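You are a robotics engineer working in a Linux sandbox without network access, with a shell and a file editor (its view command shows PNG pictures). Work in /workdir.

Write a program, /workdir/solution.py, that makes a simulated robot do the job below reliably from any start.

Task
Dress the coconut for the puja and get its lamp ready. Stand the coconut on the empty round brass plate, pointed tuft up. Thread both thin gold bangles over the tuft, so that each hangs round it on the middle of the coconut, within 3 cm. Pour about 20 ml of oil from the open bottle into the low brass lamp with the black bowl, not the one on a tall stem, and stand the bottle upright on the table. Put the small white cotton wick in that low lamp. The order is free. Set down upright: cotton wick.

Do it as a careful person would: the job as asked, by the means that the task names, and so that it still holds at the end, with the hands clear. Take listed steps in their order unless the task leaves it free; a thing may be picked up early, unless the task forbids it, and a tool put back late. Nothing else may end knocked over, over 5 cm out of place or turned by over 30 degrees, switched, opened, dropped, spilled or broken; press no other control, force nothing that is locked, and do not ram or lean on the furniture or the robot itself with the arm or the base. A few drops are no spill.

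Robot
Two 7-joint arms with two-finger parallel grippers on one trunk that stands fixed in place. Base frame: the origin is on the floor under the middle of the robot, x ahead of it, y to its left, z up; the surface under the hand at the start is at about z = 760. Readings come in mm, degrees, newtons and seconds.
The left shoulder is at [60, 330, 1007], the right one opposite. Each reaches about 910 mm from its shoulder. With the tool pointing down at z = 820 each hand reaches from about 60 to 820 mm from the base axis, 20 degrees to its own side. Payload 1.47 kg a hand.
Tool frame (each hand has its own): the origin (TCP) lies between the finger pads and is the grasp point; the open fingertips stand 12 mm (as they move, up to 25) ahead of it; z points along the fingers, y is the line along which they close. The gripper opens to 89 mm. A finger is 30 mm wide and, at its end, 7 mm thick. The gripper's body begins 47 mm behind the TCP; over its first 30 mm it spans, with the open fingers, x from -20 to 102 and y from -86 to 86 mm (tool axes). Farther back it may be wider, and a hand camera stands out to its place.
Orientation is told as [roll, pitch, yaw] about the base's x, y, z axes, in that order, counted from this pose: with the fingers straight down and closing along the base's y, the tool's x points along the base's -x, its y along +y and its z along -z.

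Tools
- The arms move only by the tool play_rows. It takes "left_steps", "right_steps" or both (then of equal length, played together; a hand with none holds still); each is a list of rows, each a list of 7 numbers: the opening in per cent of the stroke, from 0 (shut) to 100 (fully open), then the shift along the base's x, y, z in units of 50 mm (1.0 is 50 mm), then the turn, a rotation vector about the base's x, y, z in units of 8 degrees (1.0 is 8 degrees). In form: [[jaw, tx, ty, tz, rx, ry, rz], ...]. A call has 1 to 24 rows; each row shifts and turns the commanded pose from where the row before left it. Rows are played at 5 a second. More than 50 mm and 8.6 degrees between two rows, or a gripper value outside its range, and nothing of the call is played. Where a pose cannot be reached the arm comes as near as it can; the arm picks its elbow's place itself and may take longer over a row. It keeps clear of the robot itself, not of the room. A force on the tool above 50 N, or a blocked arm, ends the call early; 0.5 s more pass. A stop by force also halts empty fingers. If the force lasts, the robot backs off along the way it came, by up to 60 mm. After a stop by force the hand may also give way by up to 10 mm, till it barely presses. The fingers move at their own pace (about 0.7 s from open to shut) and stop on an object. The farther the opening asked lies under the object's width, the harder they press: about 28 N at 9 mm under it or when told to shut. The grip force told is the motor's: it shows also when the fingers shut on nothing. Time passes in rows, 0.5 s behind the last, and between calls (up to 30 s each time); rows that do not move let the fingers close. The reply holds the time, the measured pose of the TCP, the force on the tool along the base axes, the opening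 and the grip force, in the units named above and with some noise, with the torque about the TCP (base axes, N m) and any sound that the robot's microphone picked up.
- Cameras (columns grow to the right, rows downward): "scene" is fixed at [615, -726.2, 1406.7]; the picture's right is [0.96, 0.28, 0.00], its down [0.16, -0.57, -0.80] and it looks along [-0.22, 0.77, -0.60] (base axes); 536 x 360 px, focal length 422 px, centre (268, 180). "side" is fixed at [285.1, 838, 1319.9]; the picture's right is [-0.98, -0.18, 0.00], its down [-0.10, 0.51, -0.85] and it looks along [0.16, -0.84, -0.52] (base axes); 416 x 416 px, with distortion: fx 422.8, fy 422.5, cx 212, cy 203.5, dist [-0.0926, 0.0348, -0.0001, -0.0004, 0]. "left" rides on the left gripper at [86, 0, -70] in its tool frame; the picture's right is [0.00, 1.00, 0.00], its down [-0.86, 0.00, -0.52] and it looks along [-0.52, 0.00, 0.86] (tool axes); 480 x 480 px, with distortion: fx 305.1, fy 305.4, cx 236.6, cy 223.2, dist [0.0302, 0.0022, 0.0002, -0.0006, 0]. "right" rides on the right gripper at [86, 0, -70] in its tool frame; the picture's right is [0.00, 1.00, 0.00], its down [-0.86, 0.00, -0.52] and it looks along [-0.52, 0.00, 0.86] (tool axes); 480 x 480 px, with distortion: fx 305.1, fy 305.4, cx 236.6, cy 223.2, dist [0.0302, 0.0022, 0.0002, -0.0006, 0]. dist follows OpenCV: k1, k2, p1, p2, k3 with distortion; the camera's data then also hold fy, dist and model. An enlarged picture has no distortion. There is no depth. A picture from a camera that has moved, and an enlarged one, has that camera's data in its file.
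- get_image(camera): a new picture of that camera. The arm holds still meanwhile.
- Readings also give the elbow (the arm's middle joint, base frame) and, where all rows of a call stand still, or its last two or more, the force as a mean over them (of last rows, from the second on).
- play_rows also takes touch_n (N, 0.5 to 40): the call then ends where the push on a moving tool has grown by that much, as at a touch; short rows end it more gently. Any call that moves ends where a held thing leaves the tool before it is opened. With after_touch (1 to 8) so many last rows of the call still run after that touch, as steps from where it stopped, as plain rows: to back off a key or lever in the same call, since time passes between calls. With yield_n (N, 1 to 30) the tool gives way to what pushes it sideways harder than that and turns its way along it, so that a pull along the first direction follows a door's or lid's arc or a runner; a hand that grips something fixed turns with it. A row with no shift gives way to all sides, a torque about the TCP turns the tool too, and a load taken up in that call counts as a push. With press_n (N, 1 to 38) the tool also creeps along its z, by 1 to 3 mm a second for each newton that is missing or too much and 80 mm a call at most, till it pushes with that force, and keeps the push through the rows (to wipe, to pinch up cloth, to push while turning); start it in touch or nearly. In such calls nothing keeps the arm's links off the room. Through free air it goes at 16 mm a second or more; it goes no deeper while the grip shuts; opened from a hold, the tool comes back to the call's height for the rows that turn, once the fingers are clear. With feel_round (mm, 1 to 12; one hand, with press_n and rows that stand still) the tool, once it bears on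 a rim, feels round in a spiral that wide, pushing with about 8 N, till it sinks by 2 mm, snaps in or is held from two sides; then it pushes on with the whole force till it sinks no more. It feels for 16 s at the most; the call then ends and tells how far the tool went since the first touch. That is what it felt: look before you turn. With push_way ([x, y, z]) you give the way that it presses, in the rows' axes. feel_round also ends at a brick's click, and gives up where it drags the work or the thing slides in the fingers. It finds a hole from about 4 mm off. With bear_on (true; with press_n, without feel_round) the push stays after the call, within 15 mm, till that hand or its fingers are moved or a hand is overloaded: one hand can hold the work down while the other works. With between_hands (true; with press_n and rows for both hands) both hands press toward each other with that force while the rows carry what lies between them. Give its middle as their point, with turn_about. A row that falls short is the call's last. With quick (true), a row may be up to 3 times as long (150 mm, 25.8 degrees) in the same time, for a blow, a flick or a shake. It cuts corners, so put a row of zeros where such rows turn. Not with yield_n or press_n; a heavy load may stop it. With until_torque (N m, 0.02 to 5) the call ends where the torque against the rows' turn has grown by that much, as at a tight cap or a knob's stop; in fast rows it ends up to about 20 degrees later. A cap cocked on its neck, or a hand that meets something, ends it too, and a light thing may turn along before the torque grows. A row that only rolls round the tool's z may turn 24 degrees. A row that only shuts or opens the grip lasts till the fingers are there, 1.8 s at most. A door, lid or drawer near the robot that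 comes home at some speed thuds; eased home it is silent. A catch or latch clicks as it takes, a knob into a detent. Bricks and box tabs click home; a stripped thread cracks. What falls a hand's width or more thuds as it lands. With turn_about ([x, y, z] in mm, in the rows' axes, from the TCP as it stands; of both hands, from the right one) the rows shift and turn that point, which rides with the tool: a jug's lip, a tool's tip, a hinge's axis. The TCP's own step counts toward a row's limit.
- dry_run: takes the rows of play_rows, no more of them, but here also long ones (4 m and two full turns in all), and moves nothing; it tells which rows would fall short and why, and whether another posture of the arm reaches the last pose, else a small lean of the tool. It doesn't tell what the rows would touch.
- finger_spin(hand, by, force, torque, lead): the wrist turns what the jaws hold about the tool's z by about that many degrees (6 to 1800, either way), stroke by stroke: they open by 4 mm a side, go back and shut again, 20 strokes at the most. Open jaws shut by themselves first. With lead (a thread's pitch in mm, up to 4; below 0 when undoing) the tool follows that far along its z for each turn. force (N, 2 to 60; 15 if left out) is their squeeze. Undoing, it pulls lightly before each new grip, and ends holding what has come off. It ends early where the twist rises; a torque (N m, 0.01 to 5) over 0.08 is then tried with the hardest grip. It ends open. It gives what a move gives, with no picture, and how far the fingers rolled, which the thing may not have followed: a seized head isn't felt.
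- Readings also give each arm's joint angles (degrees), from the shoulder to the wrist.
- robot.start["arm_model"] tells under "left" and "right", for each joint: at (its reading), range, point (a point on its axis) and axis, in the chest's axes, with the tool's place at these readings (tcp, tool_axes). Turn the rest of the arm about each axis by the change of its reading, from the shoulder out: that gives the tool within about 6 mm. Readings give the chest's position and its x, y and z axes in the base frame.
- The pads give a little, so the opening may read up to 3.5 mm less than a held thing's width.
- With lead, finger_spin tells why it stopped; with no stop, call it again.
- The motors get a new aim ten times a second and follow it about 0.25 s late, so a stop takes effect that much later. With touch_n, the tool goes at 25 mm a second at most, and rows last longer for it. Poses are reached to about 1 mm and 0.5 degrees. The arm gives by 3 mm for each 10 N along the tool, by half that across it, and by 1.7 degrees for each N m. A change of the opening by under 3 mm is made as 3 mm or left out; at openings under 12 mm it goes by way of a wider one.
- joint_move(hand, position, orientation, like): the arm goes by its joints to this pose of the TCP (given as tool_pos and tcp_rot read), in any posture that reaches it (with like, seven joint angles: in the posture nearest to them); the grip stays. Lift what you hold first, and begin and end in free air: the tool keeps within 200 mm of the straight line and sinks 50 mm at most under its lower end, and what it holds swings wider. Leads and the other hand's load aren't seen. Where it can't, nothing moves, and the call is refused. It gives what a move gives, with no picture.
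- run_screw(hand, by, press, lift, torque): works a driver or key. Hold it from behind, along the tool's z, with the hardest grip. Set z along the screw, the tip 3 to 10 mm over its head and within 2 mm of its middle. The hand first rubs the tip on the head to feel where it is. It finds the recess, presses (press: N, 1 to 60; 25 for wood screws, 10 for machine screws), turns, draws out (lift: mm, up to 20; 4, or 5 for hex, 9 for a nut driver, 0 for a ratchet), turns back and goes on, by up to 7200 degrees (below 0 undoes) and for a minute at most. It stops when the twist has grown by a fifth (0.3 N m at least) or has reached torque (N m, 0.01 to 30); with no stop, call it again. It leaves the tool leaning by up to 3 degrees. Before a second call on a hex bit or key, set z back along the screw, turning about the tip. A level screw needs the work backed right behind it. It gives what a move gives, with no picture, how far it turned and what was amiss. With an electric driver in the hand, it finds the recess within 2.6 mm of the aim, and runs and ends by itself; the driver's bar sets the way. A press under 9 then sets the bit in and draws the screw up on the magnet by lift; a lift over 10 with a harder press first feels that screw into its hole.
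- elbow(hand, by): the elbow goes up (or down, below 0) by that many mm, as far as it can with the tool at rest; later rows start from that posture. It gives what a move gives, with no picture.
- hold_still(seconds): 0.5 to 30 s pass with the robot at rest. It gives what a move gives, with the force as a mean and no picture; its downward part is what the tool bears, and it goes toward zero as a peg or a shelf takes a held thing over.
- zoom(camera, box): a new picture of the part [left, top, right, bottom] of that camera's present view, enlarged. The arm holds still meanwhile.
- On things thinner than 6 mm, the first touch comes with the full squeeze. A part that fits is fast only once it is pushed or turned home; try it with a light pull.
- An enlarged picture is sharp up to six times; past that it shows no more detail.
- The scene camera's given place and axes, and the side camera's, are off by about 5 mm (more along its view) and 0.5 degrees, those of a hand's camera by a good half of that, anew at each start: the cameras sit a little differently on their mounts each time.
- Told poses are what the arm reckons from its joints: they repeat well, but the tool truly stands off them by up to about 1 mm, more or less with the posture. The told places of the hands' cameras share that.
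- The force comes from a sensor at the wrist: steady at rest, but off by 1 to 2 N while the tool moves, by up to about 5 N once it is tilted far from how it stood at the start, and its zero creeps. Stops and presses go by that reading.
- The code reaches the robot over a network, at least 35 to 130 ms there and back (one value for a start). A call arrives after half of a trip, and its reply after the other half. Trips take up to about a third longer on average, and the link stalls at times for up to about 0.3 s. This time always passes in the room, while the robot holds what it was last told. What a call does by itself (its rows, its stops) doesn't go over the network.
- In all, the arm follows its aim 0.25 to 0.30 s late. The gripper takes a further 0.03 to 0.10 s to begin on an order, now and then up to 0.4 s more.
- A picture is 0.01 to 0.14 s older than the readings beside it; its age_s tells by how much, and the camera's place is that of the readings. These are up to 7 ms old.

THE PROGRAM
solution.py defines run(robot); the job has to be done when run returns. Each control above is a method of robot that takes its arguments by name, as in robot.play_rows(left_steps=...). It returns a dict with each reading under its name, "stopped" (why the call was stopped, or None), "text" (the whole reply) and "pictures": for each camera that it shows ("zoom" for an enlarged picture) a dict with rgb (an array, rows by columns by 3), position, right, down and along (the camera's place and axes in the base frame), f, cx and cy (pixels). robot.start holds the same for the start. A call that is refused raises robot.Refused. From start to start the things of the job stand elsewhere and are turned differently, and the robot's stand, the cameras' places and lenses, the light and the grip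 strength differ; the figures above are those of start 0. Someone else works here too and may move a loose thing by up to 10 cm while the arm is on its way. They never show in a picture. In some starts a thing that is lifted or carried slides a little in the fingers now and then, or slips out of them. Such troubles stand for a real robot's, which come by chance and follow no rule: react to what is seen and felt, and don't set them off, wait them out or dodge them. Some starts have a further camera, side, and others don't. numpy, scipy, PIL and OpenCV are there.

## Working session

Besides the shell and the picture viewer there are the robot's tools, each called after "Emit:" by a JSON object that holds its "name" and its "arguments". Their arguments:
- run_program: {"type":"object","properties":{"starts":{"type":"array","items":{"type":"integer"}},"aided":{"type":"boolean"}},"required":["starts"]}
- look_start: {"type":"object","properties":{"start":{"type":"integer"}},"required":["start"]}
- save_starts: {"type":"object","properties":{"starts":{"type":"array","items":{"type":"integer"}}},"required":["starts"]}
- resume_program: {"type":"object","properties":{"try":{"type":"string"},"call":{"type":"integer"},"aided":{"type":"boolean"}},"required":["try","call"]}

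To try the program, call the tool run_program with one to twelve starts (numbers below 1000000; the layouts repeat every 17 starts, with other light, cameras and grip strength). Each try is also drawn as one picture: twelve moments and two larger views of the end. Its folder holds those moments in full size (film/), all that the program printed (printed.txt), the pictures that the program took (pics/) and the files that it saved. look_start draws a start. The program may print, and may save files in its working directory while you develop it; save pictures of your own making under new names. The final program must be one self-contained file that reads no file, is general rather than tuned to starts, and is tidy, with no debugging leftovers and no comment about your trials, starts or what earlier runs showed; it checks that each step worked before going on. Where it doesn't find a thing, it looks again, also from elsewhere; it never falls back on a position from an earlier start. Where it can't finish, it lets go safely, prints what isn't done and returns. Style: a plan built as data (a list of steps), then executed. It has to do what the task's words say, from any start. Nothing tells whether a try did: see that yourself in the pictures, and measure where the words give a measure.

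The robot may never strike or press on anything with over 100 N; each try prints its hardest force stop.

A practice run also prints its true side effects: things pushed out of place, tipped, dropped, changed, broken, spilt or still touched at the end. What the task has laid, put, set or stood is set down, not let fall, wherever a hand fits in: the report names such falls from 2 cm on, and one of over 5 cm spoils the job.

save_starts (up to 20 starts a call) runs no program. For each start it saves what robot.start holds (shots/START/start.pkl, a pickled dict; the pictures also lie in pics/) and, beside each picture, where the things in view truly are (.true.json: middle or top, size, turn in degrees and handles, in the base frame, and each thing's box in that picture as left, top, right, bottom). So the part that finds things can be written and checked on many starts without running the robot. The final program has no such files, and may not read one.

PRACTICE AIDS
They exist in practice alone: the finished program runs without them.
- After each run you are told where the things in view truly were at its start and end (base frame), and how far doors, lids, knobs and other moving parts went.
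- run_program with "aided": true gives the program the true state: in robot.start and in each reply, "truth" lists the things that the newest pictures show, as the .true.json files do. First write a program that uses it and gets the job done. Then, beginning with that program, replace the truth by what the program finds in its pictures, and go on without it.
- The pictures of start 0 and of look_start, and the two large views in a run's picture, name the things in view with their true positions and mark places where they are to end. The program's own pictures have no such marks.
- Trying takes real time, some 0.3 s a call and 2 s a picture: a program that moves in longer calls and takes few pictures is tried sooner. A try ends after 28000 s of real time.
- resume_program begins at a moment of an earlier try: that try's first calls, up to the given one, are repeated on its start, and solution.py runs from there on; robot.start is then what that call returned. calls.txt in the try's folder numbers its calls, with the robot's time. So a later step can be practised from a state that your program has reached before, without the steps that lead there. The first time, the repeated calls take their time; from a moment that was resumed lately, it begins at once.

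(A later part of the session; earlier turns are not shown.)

Emit:
{"name": "run_program", "arguments": {"starts": [0,1,2,5,6,8,9,12], "aided": true}}

```text
start 0: the program ran to its end; ended at 48 s after 45 calls; force stops 0; side effects: none; picture: runs/011_start0/film.png
truly, at the start (base frame, mm): coconut middle [473.0, 178.0, 838.0], turned 100.0 degrees; brass flower plate middle [545.0, -20.0, 769.0], turned -90.0 degrees; gold bangle middle [525.0, 370.0, 762.0], turned 53.0 degrees; gold bangle middle [485.0, -191.0, 762.0], turned 9.0 degrees; lamp oil bottle middle [647.0, -316.0, 834.0], turned -137.0 degrees; low brass lamp middle [584.0, -200.0, 781.0], turned -90.0 degrees; puja table top [770.0, 0.0, 760.0], turned -90.0 degrees; cotton wick middle [547.0, 286.0, 774.0], turned 120.0 degrees; kubera lamp top [590.0, -200.0, 782.0], turned -90.0 degrees; oil bottle cap middle [650.0, -420.0, 767.0], turned -90.0 degrees
truly, at the end (base frame, mm): coconut middle [473.0, 178.0, 838.0], turned 100.0 degrees; brass flower plate middle [545.0, -20.0, 769.0], turned -90.0 degrees; gold bangle middle [525.0, 370.0, 762.0], turned 53.0 degrees; gold bangle middle [485.0, -191.0, 762.0], turned 9.0 degrees; lamp oil bottle middle [647.0, -316.0, 834.0], turned -137.0 degrees; low brass lamp middle [584.0, -200.0, 781.0], turned -90.0 degrees; puja table top [770.0, 0.0, 760.0], turned -90.0 degrees; cotton wick middle [547.0, 286.0, 774.0], turned 120.0 degrees; kubera lamp top [590.0, -200.0, 782.0], turned -90.0 degrees; rose petal middle [699.0, 347.0, 766.0], turned 66.0 degrees; rose petal middle [727.0, 310.0, 766.0], turned 96.0 degrees; rose petal middle [723.0, 335.0, 766.0], turned -100.0 degrees; rose petal middle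 [721.0, 369.0, 766.0], turned -108.0 degrees; rubber key tag middle [761.0, -3.0, 783.0], turned to -0.0 degrees (shut 0.0, open 100.0); rose petal middle [741.0, 359.0, 769.0], turned 118.0 degrees; steel petal plate middle [745.0, 345.0, 769.0], turned -90.0 degrees
truly, parts that move: locker door turns from 0 (shut) to 120 (open) degrees: 0 at the start, 0 to 0 on the way, 0 at the end; rubber key tag turns from 0 (shut) to 100 (open) degrees: -0 at the start, -0 to -0 on the way, -0 at the end; medallion turns from 0 (shut) to 100 (open) degrees: 0 at the start, 0 to 0 on the way, 0 at the end; large split ring turns from 0 (shut) to 110 (open) degrees: -0 at the start, -0 to -0 on the way, -0 at the end

start 1: the program ran to its end; ended at 37 s after 36 calls; force stops 0; side effects: none; picture: runs/011_start1/film.png
truly, at the start (base frame, mm): coconut middle [580.0, 383.0, 838.0], turned 89.0 degrees; brass flower plate middle [545.0, 30.0, 769.0], turned -90.0 degrees; gold bangle middle [473.0, 240.0, 762.0], turned -89.0 degrees; gold bangle middle [487.0, -137.0, 762.0], turned 12.0 degrees; lamp oil bottle middle [481.0, -489.0, 834.0], turned 22.0 degrees; low brass lamp middle [647.0, -263.0, 781.0], turned 90.0 degrees; puja table top [770.0, 50.0, 760.0], turned -90.0 degrees; cotton wick middle [569.0, 515.0, 774.0], turned -169.0 degrees; kubera lamp top [641.0, -263.0, 782.0], turned 90.0 degrees
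truly, at the end (base frame, mm): coconut middle [580.0, 383.0, 838.0], turned 89.0 degrees; brass flower plate middle [545.0, 30.0, 769.0], turned -90.0 degrees; gold bangle middle [473.0, 240.0, 762.0], turned -89.0 degrees; gold bangle middle [487.0, -137.0, 762.0], turned 12.0 degrees; lamp oil bottle middle [481.0, -489.0, 834.0], turned 22.0 degrees; low brass lamp middle [647.0, -263.0, 781.0], turned 90.0 degrees; puja table top [770.0, 50.0, 760.0], turned -90.0 degrees; cotton wick middle [569.0, 515.0, 774.0], turned -169.0 degrees; kubera lamp top [641.0, -263.0, 782.0], turned 90.0 degrees; cash box lock middle [702.0, 605.0, 826.0], turned to 0.0 degrees (shut 0.0, open 90.0); cash box lid middle [746.0, 605.0, 840.0], turned to -0.0 degrees (shut 0.0, open 105.0); rose petal middle [699.0, 397.0, 766.0], turned 66.0 degrees; rose petal middle [721.0, 419.0, 766.0], turned -108.0 degrees; cash box middle [745.0, 605.0, 790.0], turned -90.0 degrees; rose petal middle [746.0, 437.0, 765.0], turned -50.0 degrees; rose petal middle [741.0, 409.0, 769.0], turned 118.0 degrees
truly, parts that move: locker door turns from 0 (shut) to 120 (open) degrees: 0 at the start, 0 to 0 on the way, 0 at the end; rubber key tag turns from 0 (shut) to 100 (open) degrees: -0 at the start, -0 to -0 on the way, -0 at the end; medallion turns from 0 (shut) to 100 (open) degrees: 0 at the start, 0 to 0 on the way, 0 at the end; large split ring turns from 0 (shut) to 110 (open) degrees: -0 at the start, -0 to -0 on the way, -0 at the end; cash box lock turns from 0 (shut) to 90 (open) degrees: 0 at the start, 0 to 0 on the way, 0 at the end; cash box lid turns from 0 (shut) to 105 (open) degrees: -0 at the start, -0 to -0 on the way, -0 at the end

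start 2: the program ran to its end; ended at 35 s after 36 calls; force stops 0; side effects: none; picture: runs/011_start2/film.png
truly, at the start (base frame, mm): coconut middle [580.0, 200.0, 838.0], turned -90.0 degrees; brass flower plate middle [545.0, 30.0, 769.0], turned -90.0 degrees; gold bangle middle [512.0, 398.0, 762.0], turned 98.0 degrees; gold bangle middle [433.0, -141.0, 762.0], turned -35.0 degrees; lamp oil bottle middle [569.0, -323.0, 834.0], turned -61.0 degrees; low brass lamp middle [421.0, -304.0, 781.0], turned 2.0 degrees; puja table top [770.0, 50.0, 760.0], turned -90.0 degrees; cotton wick middle [397.0, 415.0, 774.0], turned -178.0 degrees; kubera lamp top [421.0, -298.0, 782.0], turned 2.0 degrees
truly, at the end (base frame, mm): coconut middle [580.0, 200.0, 838.0], turned -90.0 degrees; brass flower plate middle [545.0, 30.0, 769.0], turned -90.0 degrees; gold bangle middle [512.0, 398.0, 762.0], turned 98.0 degrees; gold bangle middle [433.0, -141.0, 762.0], turned -35.0 degrees; lamp oil bottle middle [569.0, -323.0, 834.0], turned -61.0 degrees; low brass lamp middle [421.0, -304.0, 781.0], turned 2.0 degrees; puja table top [770.0, 50.0, 760.0], turned -90.0 degrees; cotton wick middle [397.0, 415.0, 774.0], turned -178.0 degrees; kubera lamp top [421.0, -298.0, 782.0], turned 2.0 degrees; rose petal middle [699.0, 397.0, 766.0], turned 66.0 degrees; rose petal middle [721.0, 419.0, 766.0], turned -108.0 degrees; oil bottle cap middle [650.0, -370.0, 767.0], turned -90.0 degrees; rose petal middle [723.0, 385.0, 766.0], turned -100.0 degrees; cash box lock middle [702.0, 605.0, 826.0], turned to 0.0 degrees (shut 0.0, open 90.0); rose petal middle [727.0, 360.0, 766.0], turned 96.0 degrees; rose petal middle [741.0, 409.0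, 769.0], turned 118.0 degrees
truly, parts that move: rubber key tag turns from 0 (shut) to 100 (open) degrees: -0 at the start, -0 to -0 on the way, -0 at the end; large split ring turns from 0 (shut) to 110 (open) degrees: -0 at the start, -0 to -0 on the way, -0 at the end; medallion turns from 0 (shut) to 100 (open) degrees: 0 at the start, 0 to 0 on the way, 0 at the end; cash box lock turns from 0 (shut) to 90 (open) degrees: 0 at the start, 0 to 0 on the way, 0 at the end

start 5: the program ran to its end; ended at 30 s after 36 calls; force stops 0; side effects: none; picture: runs/011_start5/film.png
truly, at the start (base frame, mm): coconut middle [530.0, 150.0, 838.0], turned -90.0 degrees; brass flower plate middle [495.0, -20.0, 769.0], turned -90.0 degrees; gold bangle middle [385.0, 322.0, 762.0], turned -148.0 degrees; gold bangle middle [393.0, -233.0, 762.0], turned -64.0 degrees; lamp oil bottle middle [409.0, -338.0, 834.0], turned 100.0 degrees; low brass lamp middle [534.0, -200.0, 781.0], turned -90.0 degrees; puja table top [720.0, 0.0, 760.0], turned -90.0 degrees; cotton wick middle [463.0, 230.0, 774.0], turned -7.0 degrees; kubera lamp top [540.0, -200.0, 782.0], turned -90.0 degrees; oil bottle cap middle [600.0, -420.0, 767.0], turned -90.0 degrees
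truly, at the end (base frame, mm): coconut middle [530.0, 150.0, 838.0], turned -90.0 degrees; brass flower plate middle [495.0, -20.0, 769.0], turned -90.0 degrees; gold bangle middle [385.0, 322.0, 762.0], turned -148.0 degrees; gold bangle middle [393.0, -233.0, 762.0], turned -64.0 degrees; lamp oil bottle middle [409.0, -338.0, 834.0], turned 100.0 degrees; low brass lamp middle [534.0, -200.0, 781.0], turned -90.0 degrees; puja table top [720.0, 0.0, 760.0], turned -90.0 degrees; cotton wick middle [463.0, 230.0, 774.0], turned -7.0 degrees; kubera lamp top [540.0, -200.0, 782.0], turned -90.0 degrees; rose petal middle [649.0, 347.0, 766.0], turned 66.0 degrees; rose petal middle [677.0, 310.0, 766.0], turned 96.0 degrees; rose petal middle [673.0, 335.0, 766.0], turned -100.0 degrees; rose petal middle [671.0, 369.0, 766.0], turned -108.0 degrees; rose petal middle [704.0, 301.0, 766.0], turned -33.0 degrees; rose petal middle [702.0, 336.0, 766.0], turned -172.0 degrees; rose petal middle [691.0, 359.0, 769.0], turned 118.0 degrees
truly, parts that move: rubber key tag turns from 0 (shut) to 100 (open) degrees: -0 at the start, -0 to -0 on the way, -0 at the end; large split ring turns from 0 (shut) to 110 (open) degrees: -0 at the start, -0 to -0 on the way, -0 at the end; medallion turns from 0 (shut) to 100 (open) degrees: 0 at the start, 0 to 0 on the way, 0 at the end

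start 6: the program ran to its end; ended at 31 s after 36 calls; force stops 0; side effects: none; picture: runs/011_start6/film.png
truly, at the start (base frame, mm): coconut middle [580.0, 200.0, 838.0], turned -90.0 degrees; brass flower plate middle [545.0, 30.0, 769.0], turned -90.0 degrees; gold bangle middle [440.0, 211.0, 762.0], turned -8.0 degrees; gold bangle middle [421.0, -221.0, 762.0], turned -96.0 degrees; lamp oil bottle middle [431.0, -437.0, 834.0], turned 156.0 degrees; low brass lamp middle [534.0, -166.0, 781.0], turned -167.0 degrees; puja table top [770.0, 50.0, 760.0], turned -90.0 degrees; cotton wick middle [538.0, 370.0, 774.0], turned -144.0 degrees; kubera lamp top [535.0, -171.0, 782.0], turned -167.0 degrees; cash box lock middle [702.0, 605.0, 826.0], turned to 0.0 degrees (shut 0.0, open 90.0); cash box lid middle [746.0, 605.0, 840.0], turned to -0.0 degrees (shut 0.0, open 105.0); cash box middle [745.0, 605.0, 790.0], turned -90.0 degrees
truly, at the end (base frame, mm): coconut middle [580.0, 200.0, 838.0], turned -90.0 degrees; brass flower plate middle [545.0, 30.0, 769.0], turned -90.0 degrees; gold bangle middle [440.0, 211.0, 762.0], turned -8.0 degrees; gold bangle middle [421.0, -221.0, 762.0], turned -96.0 degrees; lamp oil bottle middle [431.0, -437.0, 834.0], turned 156.0 degrees; low brass lamp middle [534.0, -166.0, 781.0], turned -167.0 degrees; puja table top [770.0, 50.0, 760.0], turned -90.0 degrees; cotton wick middle [538.0, 370.0, 774.0], turned -144.0 degrees; kubera lamp top [535.0, -171.0, 782.0], turned -167.0 degrees; rose petal middle [699.0, 397.0, 766.0], turned 66.0 degrees; rose petal middle [723.0, 385.0, 766.0], turned -100.0 degrees; rose petal middle [721.0, 419.0, 766.0], turned -108.0 degrees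; rose petal middle [727.0, 360.0, 766.0], turned 96.0 degrees; rose petal middle [741.0, 409.0, 769.0], turned 118.0 degrees; steel petal plate middle [745.0, 395.0, 769.0], turned -90.0 degrees; rose petal middle [752.0, 386.0, 766.0], turned -172.0 degrees
truly, parts that move: cash box lock turns from 0 (shut) to 90 (open) degrees: 0 at the start, 0 to 0 on the way, 0 at the end; cash box lid turns from 0 (shut) to 105 (open) degrees: -0 at the start, -0 to -0 on the way, -0 at the end; rubber key tag turns from 0 (shut) to 100 (open) degrees: -0 at the start, -0 to -0 on the way, -0 at the end; large split ring turns from 0 (shut) to 110 (open) degrees: -0 at the start, -0 to -0 on the way, -0 at the end; medallion turns from 0 (shut) to 100 (open) degrees: 0 at the start, 0 to 0 on the way, 0 at the end

start 8: the program ran to its end; ended at 32 s after 36 calls; force stops 0; side effects: none; picture: runs/011_start8/film.png
truly, at the start (base frame, mm): coconut middle [530.0, 200.0, 838.0], turned -90.0 degrees; brass flower plate middle [495.0, 30.0, 769.0], turned -90.0 degrees; gold bangle middle [375.0, 254.0, 762.0], turned 126.0 degrees; gold bangle middle [382.0, -275.0, 762.0], turned -59.0 degrees; lamp oil bottle middle [576.0, -306.0, 834.0], turned -74.0 degrees; low brass lamp middle [389.0, -161.0, 781.0], turned 7.0 degrees; puja table top [720.0, 50.0, 760.0], turned -90.0 degrees; cotton wick middle [520.0, 377.0, 774.0], turned 144.0 degrees; kubera lamp top [388.0, -155.0, 782.0], turned 7.0 degrees; rose petal middle [649.0, 397.0, 766.0], turned 66.0 degrees; rose petal middle [677.0, 360.0, 766.0], turned 96.0 degrees
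truly, at the end (base frame, mm): coconut middle [530.0, 200.0, 838.0], turned -90.0 degrees; brass flower plate middle [495.0, 30.0, 769.0], turned -90.0 degrees; gold bangle middle [375.0, 254.0, 762.0], turned 126.0 degrees; gold bangle middle [382.0, -275.0, 762.0], turned -59.0 degrees; lamp oil bottle middle [576.0, -306.0, 834.0], turned -74.0 degrees; low brass lamp middle [389.0, -161.0, 781.0], turned 7.0 degrees; puja table top [720.0, 50.0, 760.0], turned -90.0 degrees; cotton wick middle [520.0, 377.0, 774.0], turned 144.0 degrees; kubera lamp top [388.0, -155.0, 782.0], turned 7.0 degrees; rose petal middle [649.0, 397.0, 766.0], turned 66.0 degrees; rose petal middle [673.0, 385.0, 766.0], turned -100.0 degrees; rose petal middle [671.0, 419.0, 766.0], turned -108.0 degrees; rose petal middle [677.0, 360.0, 766.0], turned 96.0 degrees; rose petal middle [691.0, 409.0, 769.0], turned 118.0 degrees; steel petal plate middle [695.0, 395.0, 769.0], turned -90.0 degrees; rose petal middle [702.0, 386.0, 766.0], turned -172.0 degrees
truly, parts that move: locker door turns from 0 (shut) to 120 (open) degrees: 0 at the start, 0 to 0 on the way, 0 at the end; rubber key tag turns from 0 (shut) to 100 (open) degrees: -0 at the start, -0 to -0 on the way, -0 at the end; medallion turns from 0 (shut) to 100 (open) degrees: 0 at the start, 0 to 0 on the way, 0 at the end; large split ring turns from 0 (shut) to 110 (open) degrees: -0 at the start, -0 to -0 on the way, -0 at the end

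start 9: the program ran to its end; ended at 36 s after 36 calls; force stops 0; side effects: none; picture: runs/011_start9/film.png
truly, at the start (base frame, mm): coconut middle [512.0, 159.0, 838.0], turned -61.0 degrees; brass flower plate middle [595.0, -20.0, 769.0], turned -90.0 degrees; gold bangle middle [466.0, 330.0, 762.0], turned 35.0 degrees; gold bangle middle [438.0, -100.0, 762.0], turned 92.0 degrees; lamp oil bottle middle [469.0, -322.0, 834.0], turned 138.0 degrees; low brass lamp middle [592.0, -410.0, 781.0], turned -39.0 degrees; puja table top [820.0, 0.0, 760.0], turned -90.0 degrees; cotton wick middle [653.0, 458.0, 774.0], turned -18.0 degrees; kubera lamp top [596.0, -405.0, 782.0], turned -39.0 degrees; right table drawer middle [600.0, -280.0, 663.0], slid to 0.0 (shut 0.0, open 260.0)
truly, at the end (base frame, mm): coconut middle [512.0, 159.0, 838.0], turned -61.0 degrees; brass flower plate middle [595.0, -20.0, 769.0], turned -90.0 degrees; gold bangle middle [466.0, 330.0, 762.0], turned 35.0 degrees; gold bangle middle [438.0, -100.0, 762.0], turned 92.0 degrees; lamp oil bottle middle [469.0, -322.0, 834.0], turned 138.0 degrees; low brass lamp middle [592.0, -410.0, 781.0], turned -39.0 degrees; puja table top [820.0, 0.0, 760.0], turned -90.0 degrees; cotton wick middle [653.0, 458.0, 774.0], turned -18.0 degrees; kubera lamp top [596.0, -405.0, 782.0], turned -39.0 degrees; cash box lock middle [752.0, 555.0, 826.0], turned to 0.0 degrees (shut 0.0, open 90.0); cash box lid middle [796.0, 555.0, 840.0], turned to -0.0 degrees (shut 0.0, open 105.0); rose petal middle [749.0, 347.0, 766.0], turned 66.0 degrees; rose petal middle [771.0, 369.0, 766.0], turned -108.0 degrees; cash box middle [795.0, 555.0, 790.0], turned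 -90.0 degrees; rose petal middle [797.0, 387.0, 765.0], turned -50.0 degrees; rose petal middle [791.0, 358.0, 769.0], turned 118.0 degrees
truly, parts that move: right table drawer slides from 0 (shut) to 260 (open) mm: 0 at the start, 0 to 0 on the way, 0 at the end; locker door turns from 0 (shut) to 120 (open) degrees: 0 at the start, 0 to 0 on the way, 0 at the end; rubber key tag turns from 0 (shut) to 100 (open) degrees: -0 at the start, -0 to -0 on the way, -0 at the end; large split ring turns from 0 (shut) to 110 (open) degrees: -0 at the start, -0 to -0 on the way, -0 at the end; left table drawer slides from 0 (shut) to 260 (open) mm: 0 at the start, 0 to 0 on the way, 0 at the end; medallion turns from 0 (shut) to 100 (open) degrees: 0 at the start, 0 to 0 on the way, 0 at the end; cash box lock turns from 0 (shut) to 90 (open) degrees: 0 at the start, 0 to 0 on the way, 0 at the end; cash box lid turns from 0 (shut) to 105 (open) degrees: -0 at the start, -0 to -0 on the way, -0 at the end

start 12: the program ran to its end; ended at 31 s after 36 calls; force stops 0; side effects: none; picture: runs/011_start12/film.png
truly, at the start (base frame, mm): coconut middle [492.0, 145.0, 838.0], turned -12.0 degrees; brass flower plate middle [495.0, -20.0, 769.0], turned -90.0 degrees; gold bangle middle [363.0, 244.0, 762.0], turned 9.0 degrees; gold bangle middle [370.0, -262.0, 762.0], turned -7.0 degrees; lamp oil bottle middle [439.0, -348.0, 834.0], turned 136.0 degrees; low brass lamp middle [540.0, -179.0, 781.0], turned 66.0 degrees; puja table top [720.0, 0.0, 760.0], turned -90.0 degrees; cotton wick middle [339.0, 419.0, 774.0], turned -162.0 degrees; kubera lamp top [535.0, -177.0, 782.0], turned 66.0 degrees; oil bottle cap middle [600.0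, -420.0, 767.0], turned -90.0 degrees; rubber key tag middle [711.0, -3.0, 783.0], turned to -0.0 degrees (shut 0.0, open 100.0)
truly, at the end (base frame, mm): coconut middle [492.0, 145.0, 838.0], turned -12.0 degrees; brass flower plate middle [495.0, -20.0, 769.0], turned -90.0 degrees; gold bangle middle [363.0, 244.0, 762.0], turned 9.0 degrees; gold bangle middle [370.0, -262.0, 762.0], turned -7.0 degrees; lamp oil bottle middle [439.0, -348.0, 834.0], turned 136.0 degrees; low brass lamp middle [540.0, -179.0, 781.0], turned 66.0 degrees; puja table top [720.0, 0.0, 760.0], turned -90.0 degrees; cotton wick middle [339.0, 419.0, 774.0], turned -162.0 degrees; kubera lamp top [535.0, -177.0, 782.0], turned 66.0 degrees; oil bottle cap middle [600.0, -420.0, 767.0], turned -90.0 degrees; rose petal middle [671.0, 369.0, 766.0], turned -108.0 degrees; cash box lid middle [696.0, 555.0, 840.0], turned to -0.0 degrees (shut 0.0, open 105.0); steel petal plate middle [695.0, 345.0, 769.0], turned -90.0 degrees; cash box middle [695.0, 555.0, 790.0], turned -90.0 degrees; rose petal middle [723.0, 384.0, 766.0], turned 119.0 degrees; rose petal middle [715.0, 342.0, 766.0], turned 24.0 degrees
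truly, parts that move: rubber key tag turns from 0 (shut) to 100 (open) degrees: -0 at the start, -0 to -0 on the way, -0 at the end; large split ring turns from 0 (shut) to 110 (open) degrees: -0 at the start, -0 to -0 on the way, -0 at the end; medallion turns from 0 (shut) to 100 (open) degrees: 0 at the start, 0 to 0 on the way, 0 at the end; cash box lid turns from 0 (shut) to 105 (open) degrees: -0 at the start, -0 to -0 on the way, -0 at the end
```

```bash
cd /workdir; ls; cat lib.py; cat ana.py
```

```text
__pycache__
ana.py
lib.py
pics
runs
shots
solution.py
start0
v
import numpy as np, math
from scipy.spatial.transform import Rotation as Rot
R0=np.diag([-1.,1,-1])
def rpy(r=0,p=0,y=0): return Rot.from_euler('xyz',[r,p,y],degrees=True).as_matrix()@R0
def rot(axis,deg): 
    a=np.array(axis,float); return Rot.from_rotvec(a/np.linalg.norm(a)*math.radians(deg)).as_matrix()
def proj(p,X):
    d=np.array(X,float)-p['position']
    x,y,z=d@p['right'],d@p['down'],d@p['along']
    return p['cx']+p['f']*x/z,p['cy']+p['f']*y/z,z
class Bot:
    def __init__(s,robot):
        s.r=robot; s.st=dict(robot.start); s.jaw={h:min(100,s.st[h+'_width']/0.889) for h in('left','right')}
        s.truth=robot.start.get('truth')
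    def up(s,r):
        s.st.update({k:v for k,v in r.items() if k not in('pictures',)}); return r
    def pos(s,h): return np.array(s.st[h+'_tool_pos'])
    def R(s,h): return rpy(*s.st[h+'_tcp_rot'])
    def rows(s,h,way,jaw=None,v=40,w=7):
        p,R=s.pos(h),s.R(h); out=[]
        if jaw is not None: s.jaw[h]=jaw
        for q,Q in way:
            q=p if q is None else np.array(q,float); Q=R if Q is None else Q
            rv=np.degrees(Rot.from_matrix(Q@R.T).as_rotvec())
            n=max(1,math.ceil(max(np.linalg.norm(q-p)/v,np.linalg.norm(rv)/w)))
            out+=[[s.jaw[h],*map(float,(q-p)/n/50),*map(float,rv/n/8)]]*n
            p,R=q,Q
        return out
    def play(s,h,rows,**k):
        for i in range(0,len(rows),24):
            r=s.up(s.r.play_rows(**{h+'_steps':rows[i:i+24]},**k))
            if r['stopped']: 
                print('   stopped:',r['stopped']); break
            if 'short' in r['text']: print('   SHORT',[l for l in r['text'].split('\n') if 'short' in l])
        return r
    def go(s,h,p=None,R=None,jaw=None,v=40,w=7,**k):
        return s.play(h,s.rows(h,[(p,R)],jaw,v,w),**k)
    def grip(s,h,jaw,n=1):
        s.jaw[h]=jaw; return s.play(h,[[jaw,0,0,0,0,0,0]]*n)
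    def show(s,h,tag=''):
        t=s.st; print(tag,'t',t['t'],t[h+'_tool_pos'],t[h+'_tcp_rot'],'F',t[h+'_wrist_force'],'T',t[h+'_wrist_torque'],'w',t[h+'_width'],'g',t[h+'_grasp_force'])
    def weigh(s,h,sec=2):
        r=s.up(s.r.hold_still(seconds=sec)); return np.array(r[h+'_mean force'])
    def pic(s,c):
        r=s.r.get_image(camera=c); s.last=r
        if r.get('truth'): s.truth=r['truth']
        return r['pictures'][c]
    def cam(s,c):
        if c in('left','right'):
            R=s.R(c); p=s.pos(c)
            return dict(position=p+R@[86,0,-70],right=R@[0,1,0],down=R@[-.8554,0,-.518],along=R@[-.518,0,.8554],f=305.1,cx=236.6,cy=223.2,W=480,H=480)
        d=dict(s.r.start['pictures'][c]) if c in s.r.start.get('pictures',{}) else None
        d['H'],d['W']=d['rgb'].shape[:2]; return d
    def zoom(s,c,X,mm):
        p=s.cam(c); u,v,z=proj(p,X); h=min(mm*p['f']/z,p['H']/2-1)
        u=np.clip(u,h,p['W']-h); v=np.clip(v,h,p['H']-h)
        return s.r.zoom(camera=c,box=[float(u-h),float(v-h),float(u+h),float(v+h)])['pictures']['zoom']
    def thing(s,name,side=None):
        L=[t for t in s.r.start['truth'] if t['name']==name]
        if side: L=sorted(L,key=lambda t:t['centre'][1]*(-1 if side=='left' else 1))
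        return np.array(L[0].get('centre',L[0].get('top')),float)
UP=np.array([0,0,1.])
def hd(psi): return np.array([math.cos(math.radians(psi)),math.sin(math.radians(psi)),0])
def ori(psi,tilt=0):
    h=hd(psi); c,s=math.cos(math.radians(tilt)),math.sin(math.radians(tilt))
    x=c*h+s*UP; z=s*h-c*UP
    return np.column_stack([x,np.cross(z,x),z])
SH={'left':np.array([60,330,1007.]),'right':np.array([60,-330,1007.])}
def az(h,p): return math.degrees(math.atan2(p[1]-SH[h][1],p[0]-SH[h][0]))
def cur(b,h):
    R=b.R(h); y=R[:,1]; psi=math.degrees(math.atan2(y[0],-y[1]))
    hh=hd(psi); tilt=math.degrees(math.atan2(R[:,2]@hh,-R[2,2]))
    j7=b.st[h+'_joint angles'][6]; est=az(h,b.pos(h))+(j7 if h=='left' else -j7)
    psi+=360*round((est-psi)/360)
    return psi,tilt
def mv(b,h,p=None,psi=None,tilt=None,jaw=None,v=40,w=7,**k):
    p0=b.pos(h); a0,t0=cur(b,h)
    p=p0 if p is None else np.array(p,float); psi=a0 if psi is None else psi; tilt=t0 if tilt is None else tilt
    n=max(1,math.ceil(max(np.linalg.norm(p-p0)/v,math.hypot(psi-a0,tilt-t0)/w)))
    way=[(p0+(p-p0)*i/n,ori(a0+(psi-a0)*i/n,t0+(tilt-t0)*i/n)) for i in range(1,n+1)]
    return b.play(h,b.rows(h,way,jaw,49,8.5),**k)
def ahead(w): return float(np.interp(w,[0,13,27,49,62,71,80,89],[24.7,25.1,25,23.1,20.5,18.6,15.6,12]))
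def way(b,h,p,psi,tilt,n,jaw=None):
    p0=b.pos(h); a0,t0=cur(b,h)
    return b.rows(h,[(p0+(np.array(p)-p0)*i/n,ori(a0+(psi-a0)*i/n,t0+(tilt-t0)*i/n)) for i in range(1,n+1)],jaw,49.9,8.55)
def both(b,L,R,**k):
    for i in range(0,len(L),24):
        r=b.up(b.r.play_rows(left_steps=L[i:i+24],right_steps=R[i:i+24],**k))
        if 'short' in r['text']: print('   SHORT',[l for l in r['text'].split('\n') if 'short' in l])
        if r['stopped']: print('   stopped',r['stopped']); break
    return r
def shift(jaw,d,n): return [[jaw,*map(float,np.array(d)/n/50),0,0,0]]*n
import json,glob,numpy as np,cv2
from PIL import Image
def load(f):
    p=json.load(open(f[:-4]+'.json')); p={k:(np.array(v) if isinstance(v,list) else v) for k,v in p.items()}
    p['rgb']=np.array(Image.open(f).convert('RGB')); return p
def project(p,X):
    d=np.asarray(X,float)-p['position']; z=d@p['along']; x=d@p['right']/z; y=d@p['down']/z
    if p.get('dist') is not None:
        k1,k2,p1,p2,k3=p['dist']; r2=x*x+y*y; g=1+k1*r2+k2*r2*r2+k3*r2**3
        x,y=x*g+2*p1*x*y+p2*(r2+2*x*x),y*g+p1*(r2+2*y*y)+2*p2*x*y
    return np.stack([p['cx']+p['f']*x,p['cy']+p.get('fy',p['f'])*y],-1)
def sample(p,X,img=None):
    uv=project(p,X).astype(np.float32); sh=uv.shape[:-1]; uv=uv.reshape(sh[0],-1,2)
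    im=(p['rgb'] if img is None else img).astype(np.float32)
    o=cv2.remap(im,uv[...,0],uv[...,1],cv2.INTER_LINEAR); return o.reshape(sh+im.shape[2:])
def ray(p,u,v):
    d=p['along']+p['right']*(u-p['cx'])/p['f']+p['down']*(v-p['cy'])/p['f']; return d
```

```bash
cd /workdir; cat solution.py; for s in 0 1 2 5 6 8 9 12; do echo == $s; cat runs/011_start$s/log.txt | cut -c1-200 | head -30; ls runs/011_start$s/pics | wc -l; done
```

```text
import sys; sys.path.insert(0,'/workdir')
from lib import *
import json
def run(robot):
    import contextlib
    with open('log.txt','w') as f, contextlib.redirect_stdout(f): go(robot)
def go(robot):
    b=Bot(robot)
    def at(h,cam,psi,tilt): return np.array(cam)-ori(psi,tilt)@[86,0,-70]
    for h,sg in(('left',1),('right',-1)):
        mv(b,h,at(h,[400,sg*280,1220],0,28),0,28,v=45,w=8); b.show(h); print(b.st[h+'_joint angles'])
    for h in('left','right'):
        b.pic(h); robot.zoom(camera=h,box=[40,220,160,340]);robot.zoom(camera=h,box=[315,220,435,340])
    def over(h,name,side,z,tilt,mm,zc):
        X=b.thing(name,side); X[2]=zc; psi=az(h,X)
        mv(b,h,[*b.pos(h)[:2],max(1000,b.pos(h)[2])]); p=np.array([X[0],X[1],z])-hd(psi)*(60 if tilt else 0)
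        mv(b,h,[p[0],p[1],max(z,1000)],psi,tilt); 
        if z<1000: mv(b,h,p)
        print(name,b.st[h+'_joint angles']); b.pic(h); b.zoom(h,X,mm)
    over('right','lamp oil bottle',None,1030,25,60,870)
    over('right','kubera lamp',None,990,25,60,800)
    over('right','gold bangle','right',960,0,55,762)
    mv(b,'right',[400,-330,1050])
    over('left','coconut',None,1030,25,90,830)
    over('left','brass flower plate',None,1000,25,110,778)
    over('left','cotton wick',None,960,0,30,772)
    if abs(b.thing('coconut')[1]-178)<1:
        mv(b,'left',[450,260,1000],-90,105); mv(b,'right',[450,-130,960],0,0)
        b.pic('left'); b.zoom('left',b.pos('right')+UP*90,140)
        mv(b,'right',None,-90,0,jaw=35); b.zoom('left',b.pos('right')+UP*90,140)
        mv(b,'right',None,90,0,jaw=100); b.zoom('left',b.pos('right')+UP*90,140); b.show('right')
== 0
 t 5.2 [356.5, 279.8, 1118.5] [-0.2, 28.2, 179.8] F [-0.7, 0.1, -0.5] T [0.0, -0.13, 0.01] w 88.8 g 0.2
[22.8, -57.8, -4.6, 144.7, -14.2, 66.7, 21.9]
 t 10.3 [358.1, -281.5, 1117.9] [-0.2, 28.0, 179.9] F [-0.2, -0.2, 0.1] T [0.02, -0.02, 0.02] w 88.8 g 0.1
[21.0, -57.5, -4.1, 144.7, -12.7, 66.2, 20.3]
lamp oil bottle [23.4, -8.2, -21.2, 124.2, -5.4, 38.6, 3.9]
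kubera lamp [28.1, -13.7, -14.0, 136.5, -6.0, 32.0, 4.4]
gold bangle [30.4, -3.8, -12.1, 122.3, -0.8, 61.5, 0.7]
coconut [34.4, -39.2, -12.4, 148.5, -12.5, 45.8, 9.9]
brass flower plate [45.6, -4.2, -9.8, 125.2, -1.1, 33.9, 0.6]
cotton wick [27.5, 4.6, -22.9, 113.1, 1.6, 62.9, -1.2]
 t 48.4 [450.1, -129.9, 960.4] [0.1, 0.2, -90.1] F [0.0, 0.2, -0.3] T [-0.04, -0.01, -0.01] w 88.5 g 0.0
52
== 1
 t 5.2 [356.5, 279.3, 1118.0] [0.3, 28.0, -179.9] F [-0.3, 0.4, 0.4] T [-0.06, -0.02, -0.01] w 88.8 g 0.1
[1.7, -58.2, 7.0, 145.0, 3.2, 65.1, 6.3]
 t 10.5 [356.3, -280.3, 1117.0] [-0.2, 28.1, 179.9] F [-0.2, 0.0, -0.1] T [0.0, -0.04, 0.0] w 88.8 g 0.1
[3.6, -58.2, 5.9, 145.3, 1.6, 64.9, 7.7]
lamp oil bottle [-12.0, -36.2, -7.4, 147.3, -8.0, 44.1, 6.4]
kubera lamp [5.1, -6.1, 1.2, 129.2, 1.2, 31.8, -1.3]
gold bangle [13.7, 0.3, 10.6, 117.7, 0.0, 62.2, -0.1]
coconut [-4.9, -20.2, -0.9, 135.7, -0.4, 39.5, 0.5]
brass flower plate [15.1, -9.6, 16.4, 130.7, 3.8, 33.5, -2.8]
cotton wick [-11.6, 14.4, -9.5, 100.1, 2.7, 66.0, -1.9]
44
== 2
 t 5.3 [357.7, 279.9, 1117.6] [0.1, 27.9, -179.8] F [0.6, -1.8, -1.8] T [0.21, -0.04, 0.14] w 88.8 g 0.1
[0.9, -58.0, 7.5, 144.9, 3.7, 65.1, 5.8]
 t 10.5 [356.0, -279.8, 1116.9] [0.1, 28.1, 179.9] F [-0.2, 0.5, -0.8] T [-0.07, -0.08, -0.03] w 88.8 g 0.1
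[2.2, -58.4, 6.9, 145.3, 2.5, 64.9, 6.9]
lamp oil bottle [-0.6, -22.9, 1.1, 137.9, 0.8, 40.3, -0.5]
kubera lamp [3.0, -58.2, 1.7, 164.9, 2.6, 48.3, -2.0]
gold bangle [13.2, -9.5, 13.0, 128.0, 2.4, 61.0, -2.2]
coconut [4.2, -17.8, 9.3, 133.6, 4.5, 39.2, -3.2]
brass flower plate [13.1, -9.5, 18.2, 130.3, 5.1, 34.0, -3.5]
cotton wick [-9.3, -23.3, -4.5, 141.0, -1.8, 62.4, 1.4]
44
== 5
 t 5.2 [357.7, 278.8, 1118.1] [0.0, 28.1, -180.0] F [0.6, -0.3, 0.4] T [0.03, 0.09, 0.03] w 88.8 g 0.1
[3.9, -57.8, 6.0, 145.0, 1.2, 64.8, 8.1]
 t 10.4 [357.4, -278.6, 1117.5] [0.0, 28.1, 179.8] F [0.3, 0.1, 1.1] T [-0.01, 0.12, 0.0] w 88.8 g 0.0
[18.2, -57.3, -2.0, 144.8, -10.4, 65.7, 18.9]
lamp oil bottle [14.3, -63.3, -11.3, 159.4, -16.0, 59.1, 13.6]
kubera lamp [28.9, -23.9, -13.6, 144.8, -9.6, 34.1, 7.0]
gold bangle [31.4, -23.9, -13.9, 140.8, -6.1, 62.9, 5.4]
coconut [12.8, -24.7, 7.4, 139.2, 5.3, 40.5, -4.0]
brass flower plate [21.5, -12.1, 16.9, 132.9, 6.1, 33.9, -4.4]
cotton wick [8.5, -9.9, 5.2, 128.8, 1.0, 61.0, -0.9]
44
== 6
 t 5.2 [356.9, 280.9, 1117.7] [0.1, 28.1, 179.9] F [-0.3, -0.1, -0.2] T [0.02, -0.05, 0.02] w 88.8 g 0.0
[25.3, -58.0, -6.3, 144.6, -16.1, 67.1, 23.5]
 t 10.4 [357.2, -280.8, 1118.0] [0.0, 28.2, 179.9] F [0.3, 0.4, 0.7] T [-0.04, 0.1, -0.02] w 88.8 g 0.0
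[2.9, -58.1, 6.2, 145.1, 1.9, 64.8, 7.3]
lamp oil bottle [-9.8, -51.8, -5.3, 155.5, -6.4, 51.6, 4.8]
kubera lamp [13.4, -23.0, 5.0, 144.9, 3.5, 32.7, -2.4]
gold bangle [11.8, -17.1, 4.7, 135.5, 1.4, 61.9, -1.3]
coconut [35.8, -18.7, -20.1, 133.2, -11.1, 40.0, 8.1]
brass flower plate [45.3, -9.2, -13.1, 130.4, -3.7, 33.9, 3.1]
cotton wick [24.1, 2.7, -29.2, 115.5, 1.2, 62.2, -1.1]
44
== 8
 t 5.2 [356.2, 281.0, 1118.5] [0.0, 27.8, 179.9] F [0.0, -0.2, -0.4] T [0.05, -0.05, 0.01] w 88.9 g 0.1
[-10.9, -60.0, 13.6, 144.5, 13.4, 66.9, -3.4]
 t 10.4 [357.8, -280.2, 1118.3] [0.0, 28.0, 179.7] F [-0.3, 0.0, 0.3] T [0.04, 0.01, 0.01] w 88.9 g 0.1
[3.7, -57.7, 5.9, 144.8, 1.2, 65.0, 8.2]
lamp oil bottle [2.5, -21.5, 0.0, 136.9, 0.4, 39.6, -0.4]
kubera lamp [20.9, -55.0, 6.7, 163.3, 8.9, 47.1, -6.7]
gold bangle [7.2, -28.0, 2.4, 144.4, 1.1, 63.4, -0.9]
coconut [-7.1, -29.5, 20.4, 141.2, 16.0, 42.6, -11.7]
brass flower plate [1.2, -20.8, 31.9, 138.3, 19.1, 35.4, -14.1]
cotton wick [-20.8, -0.8, 14.9, 119.1, 0.2, 61.7, -0.5]
44
== 9
 t 5.2 [356.3, 280.7, 1116.7] [0.0, 28.1, -179.9] F [0.0, -0.3, -0.2] T [0.04, 0.01, 0.0] w 88.7 g 0.0
[-5.8, -59.4, 11.1, 145.2, 9.2, 65.6, 0.6]
 t 10.6 [357.1, -280.4, 1116.6] [-0.1, 28.2, 179.9] F [0.1, -0.3, 0.0] T [0.04, 0.02, 0.02] w 88.7 g 0.1
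[21.3, -57.9, -4.1, 145.1, -13.1, 66.1, 20.9]
lamp oil bottle [19.0, -47.4, -14.9, 152.4, -17.4, 50.2, 13.9]
kubera lamp [20.7, -16.3, -27.8, 137.2, -14.2, 32.8, 10.7]
gold bangle [40.2, -4.4, -8.6, 123.1, -1.1, 61.5, 0.6]
coconut [2.3, -29.7, 16.6, 142.0, 13.6, 42.5, -10.2]
brass flower plate [4.0, 4.3, 29.8, 116.2, -4.1, 35.2, 2.9]
cotton wick [-16.5, 27.2, 5.8, 81.7, -3.0, 71.2, 1.9]
44
== 12
 t 5.2 [357.7, 280.0, 1117.6] [0.1, 28.1, -179.8] F [-0.4, -0.3, -0.8] T [0.05, -0.13, -0.01] w 88.8 g 0.1
[-3.0, -58.6, 9.7, 145.0, 6.9, 65.1, 3.0]
 t 10.4 [358.4, -279.1, 1117.4] [0.2, 28.0, 179.9] F [-0.1, 0.4, 0.4] T [-0.06, 0.02, -0.04] w 88.8 g 0.0
[21.5, -57.2, -3.9, 144.6, -13.3, 66.2, 21.3]
lamp oil bottle [16.1, -55.6, -14.7, 156.0, -19.1, 55.0, 15.4]
kubera lamp [34.5, -23.8, -16.3, 144.5, -11.5, 34.2, 8.4]
gold bangle [31.8, -31.3, -17.2, 145.7, -9.8, 64.8, 8.9]
coconut [7.7, -32.4, 13.8, 144.2, 12.2, 43.1, -9.5]
brass flower plate [13.2, -12.5, 25.0, 132.6, 9.3, 34.1, -6.7]
cotton wick [-13.9, -35.3, -3.3, 149.4, -2.1, 66.1, 2.2]
44
```

```bash
cd /workdir; ls runs/011_start0/pics/*.png | xargs -n1 basename | tr '\n' ' '; cat v/mont.py; python3 v/mont.py v/a.png 4 $(for s in 0 1 2 5; do ls runs/011_start$s/pics/*_left.png | sed -n 2p;  ls runs/011_start$s/pics/*_right.png | sed -n 2p; done)
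```

```text
000_left.png 000_right.png 000_scene.png 000_side.png 005_left.png 006_zoom.png 007_zoom.png 008_right.png 009_zoom.png 010_zoom.png 013_right.png 014_zoom.png 019_right.png 020_zoom.png 024_right.png 025_zoom.png 030_left.png 031_zoom.png 035_left.png 036_zoom.png 040_left.png 041_zoom.png 045_left.png 046_zoom.png 049_zoom.png 053_zoom.png from PIL import Image
import sys
def mont(files,cols,out,size=None):
    ims=[Image.open(f).convert('RGB') for f in files]
    if size: ims=[i.resize(size) for i in ims]
    w=max(i.width for i in ims);h=max(i.height for i in ims)
    rows=(len(ims)+cols-1)//cols
    M=Image.new('RGB',(w*cols,h*rows))
    for k,i in enumerate(ims): M.paste(i,((k%cols)*w,(k//cols)*h))
    M.save(out)
if __name__=='__main__':
    mont(sys.argv[3:],int(sys.argv[2]),sys.argv[1])
```

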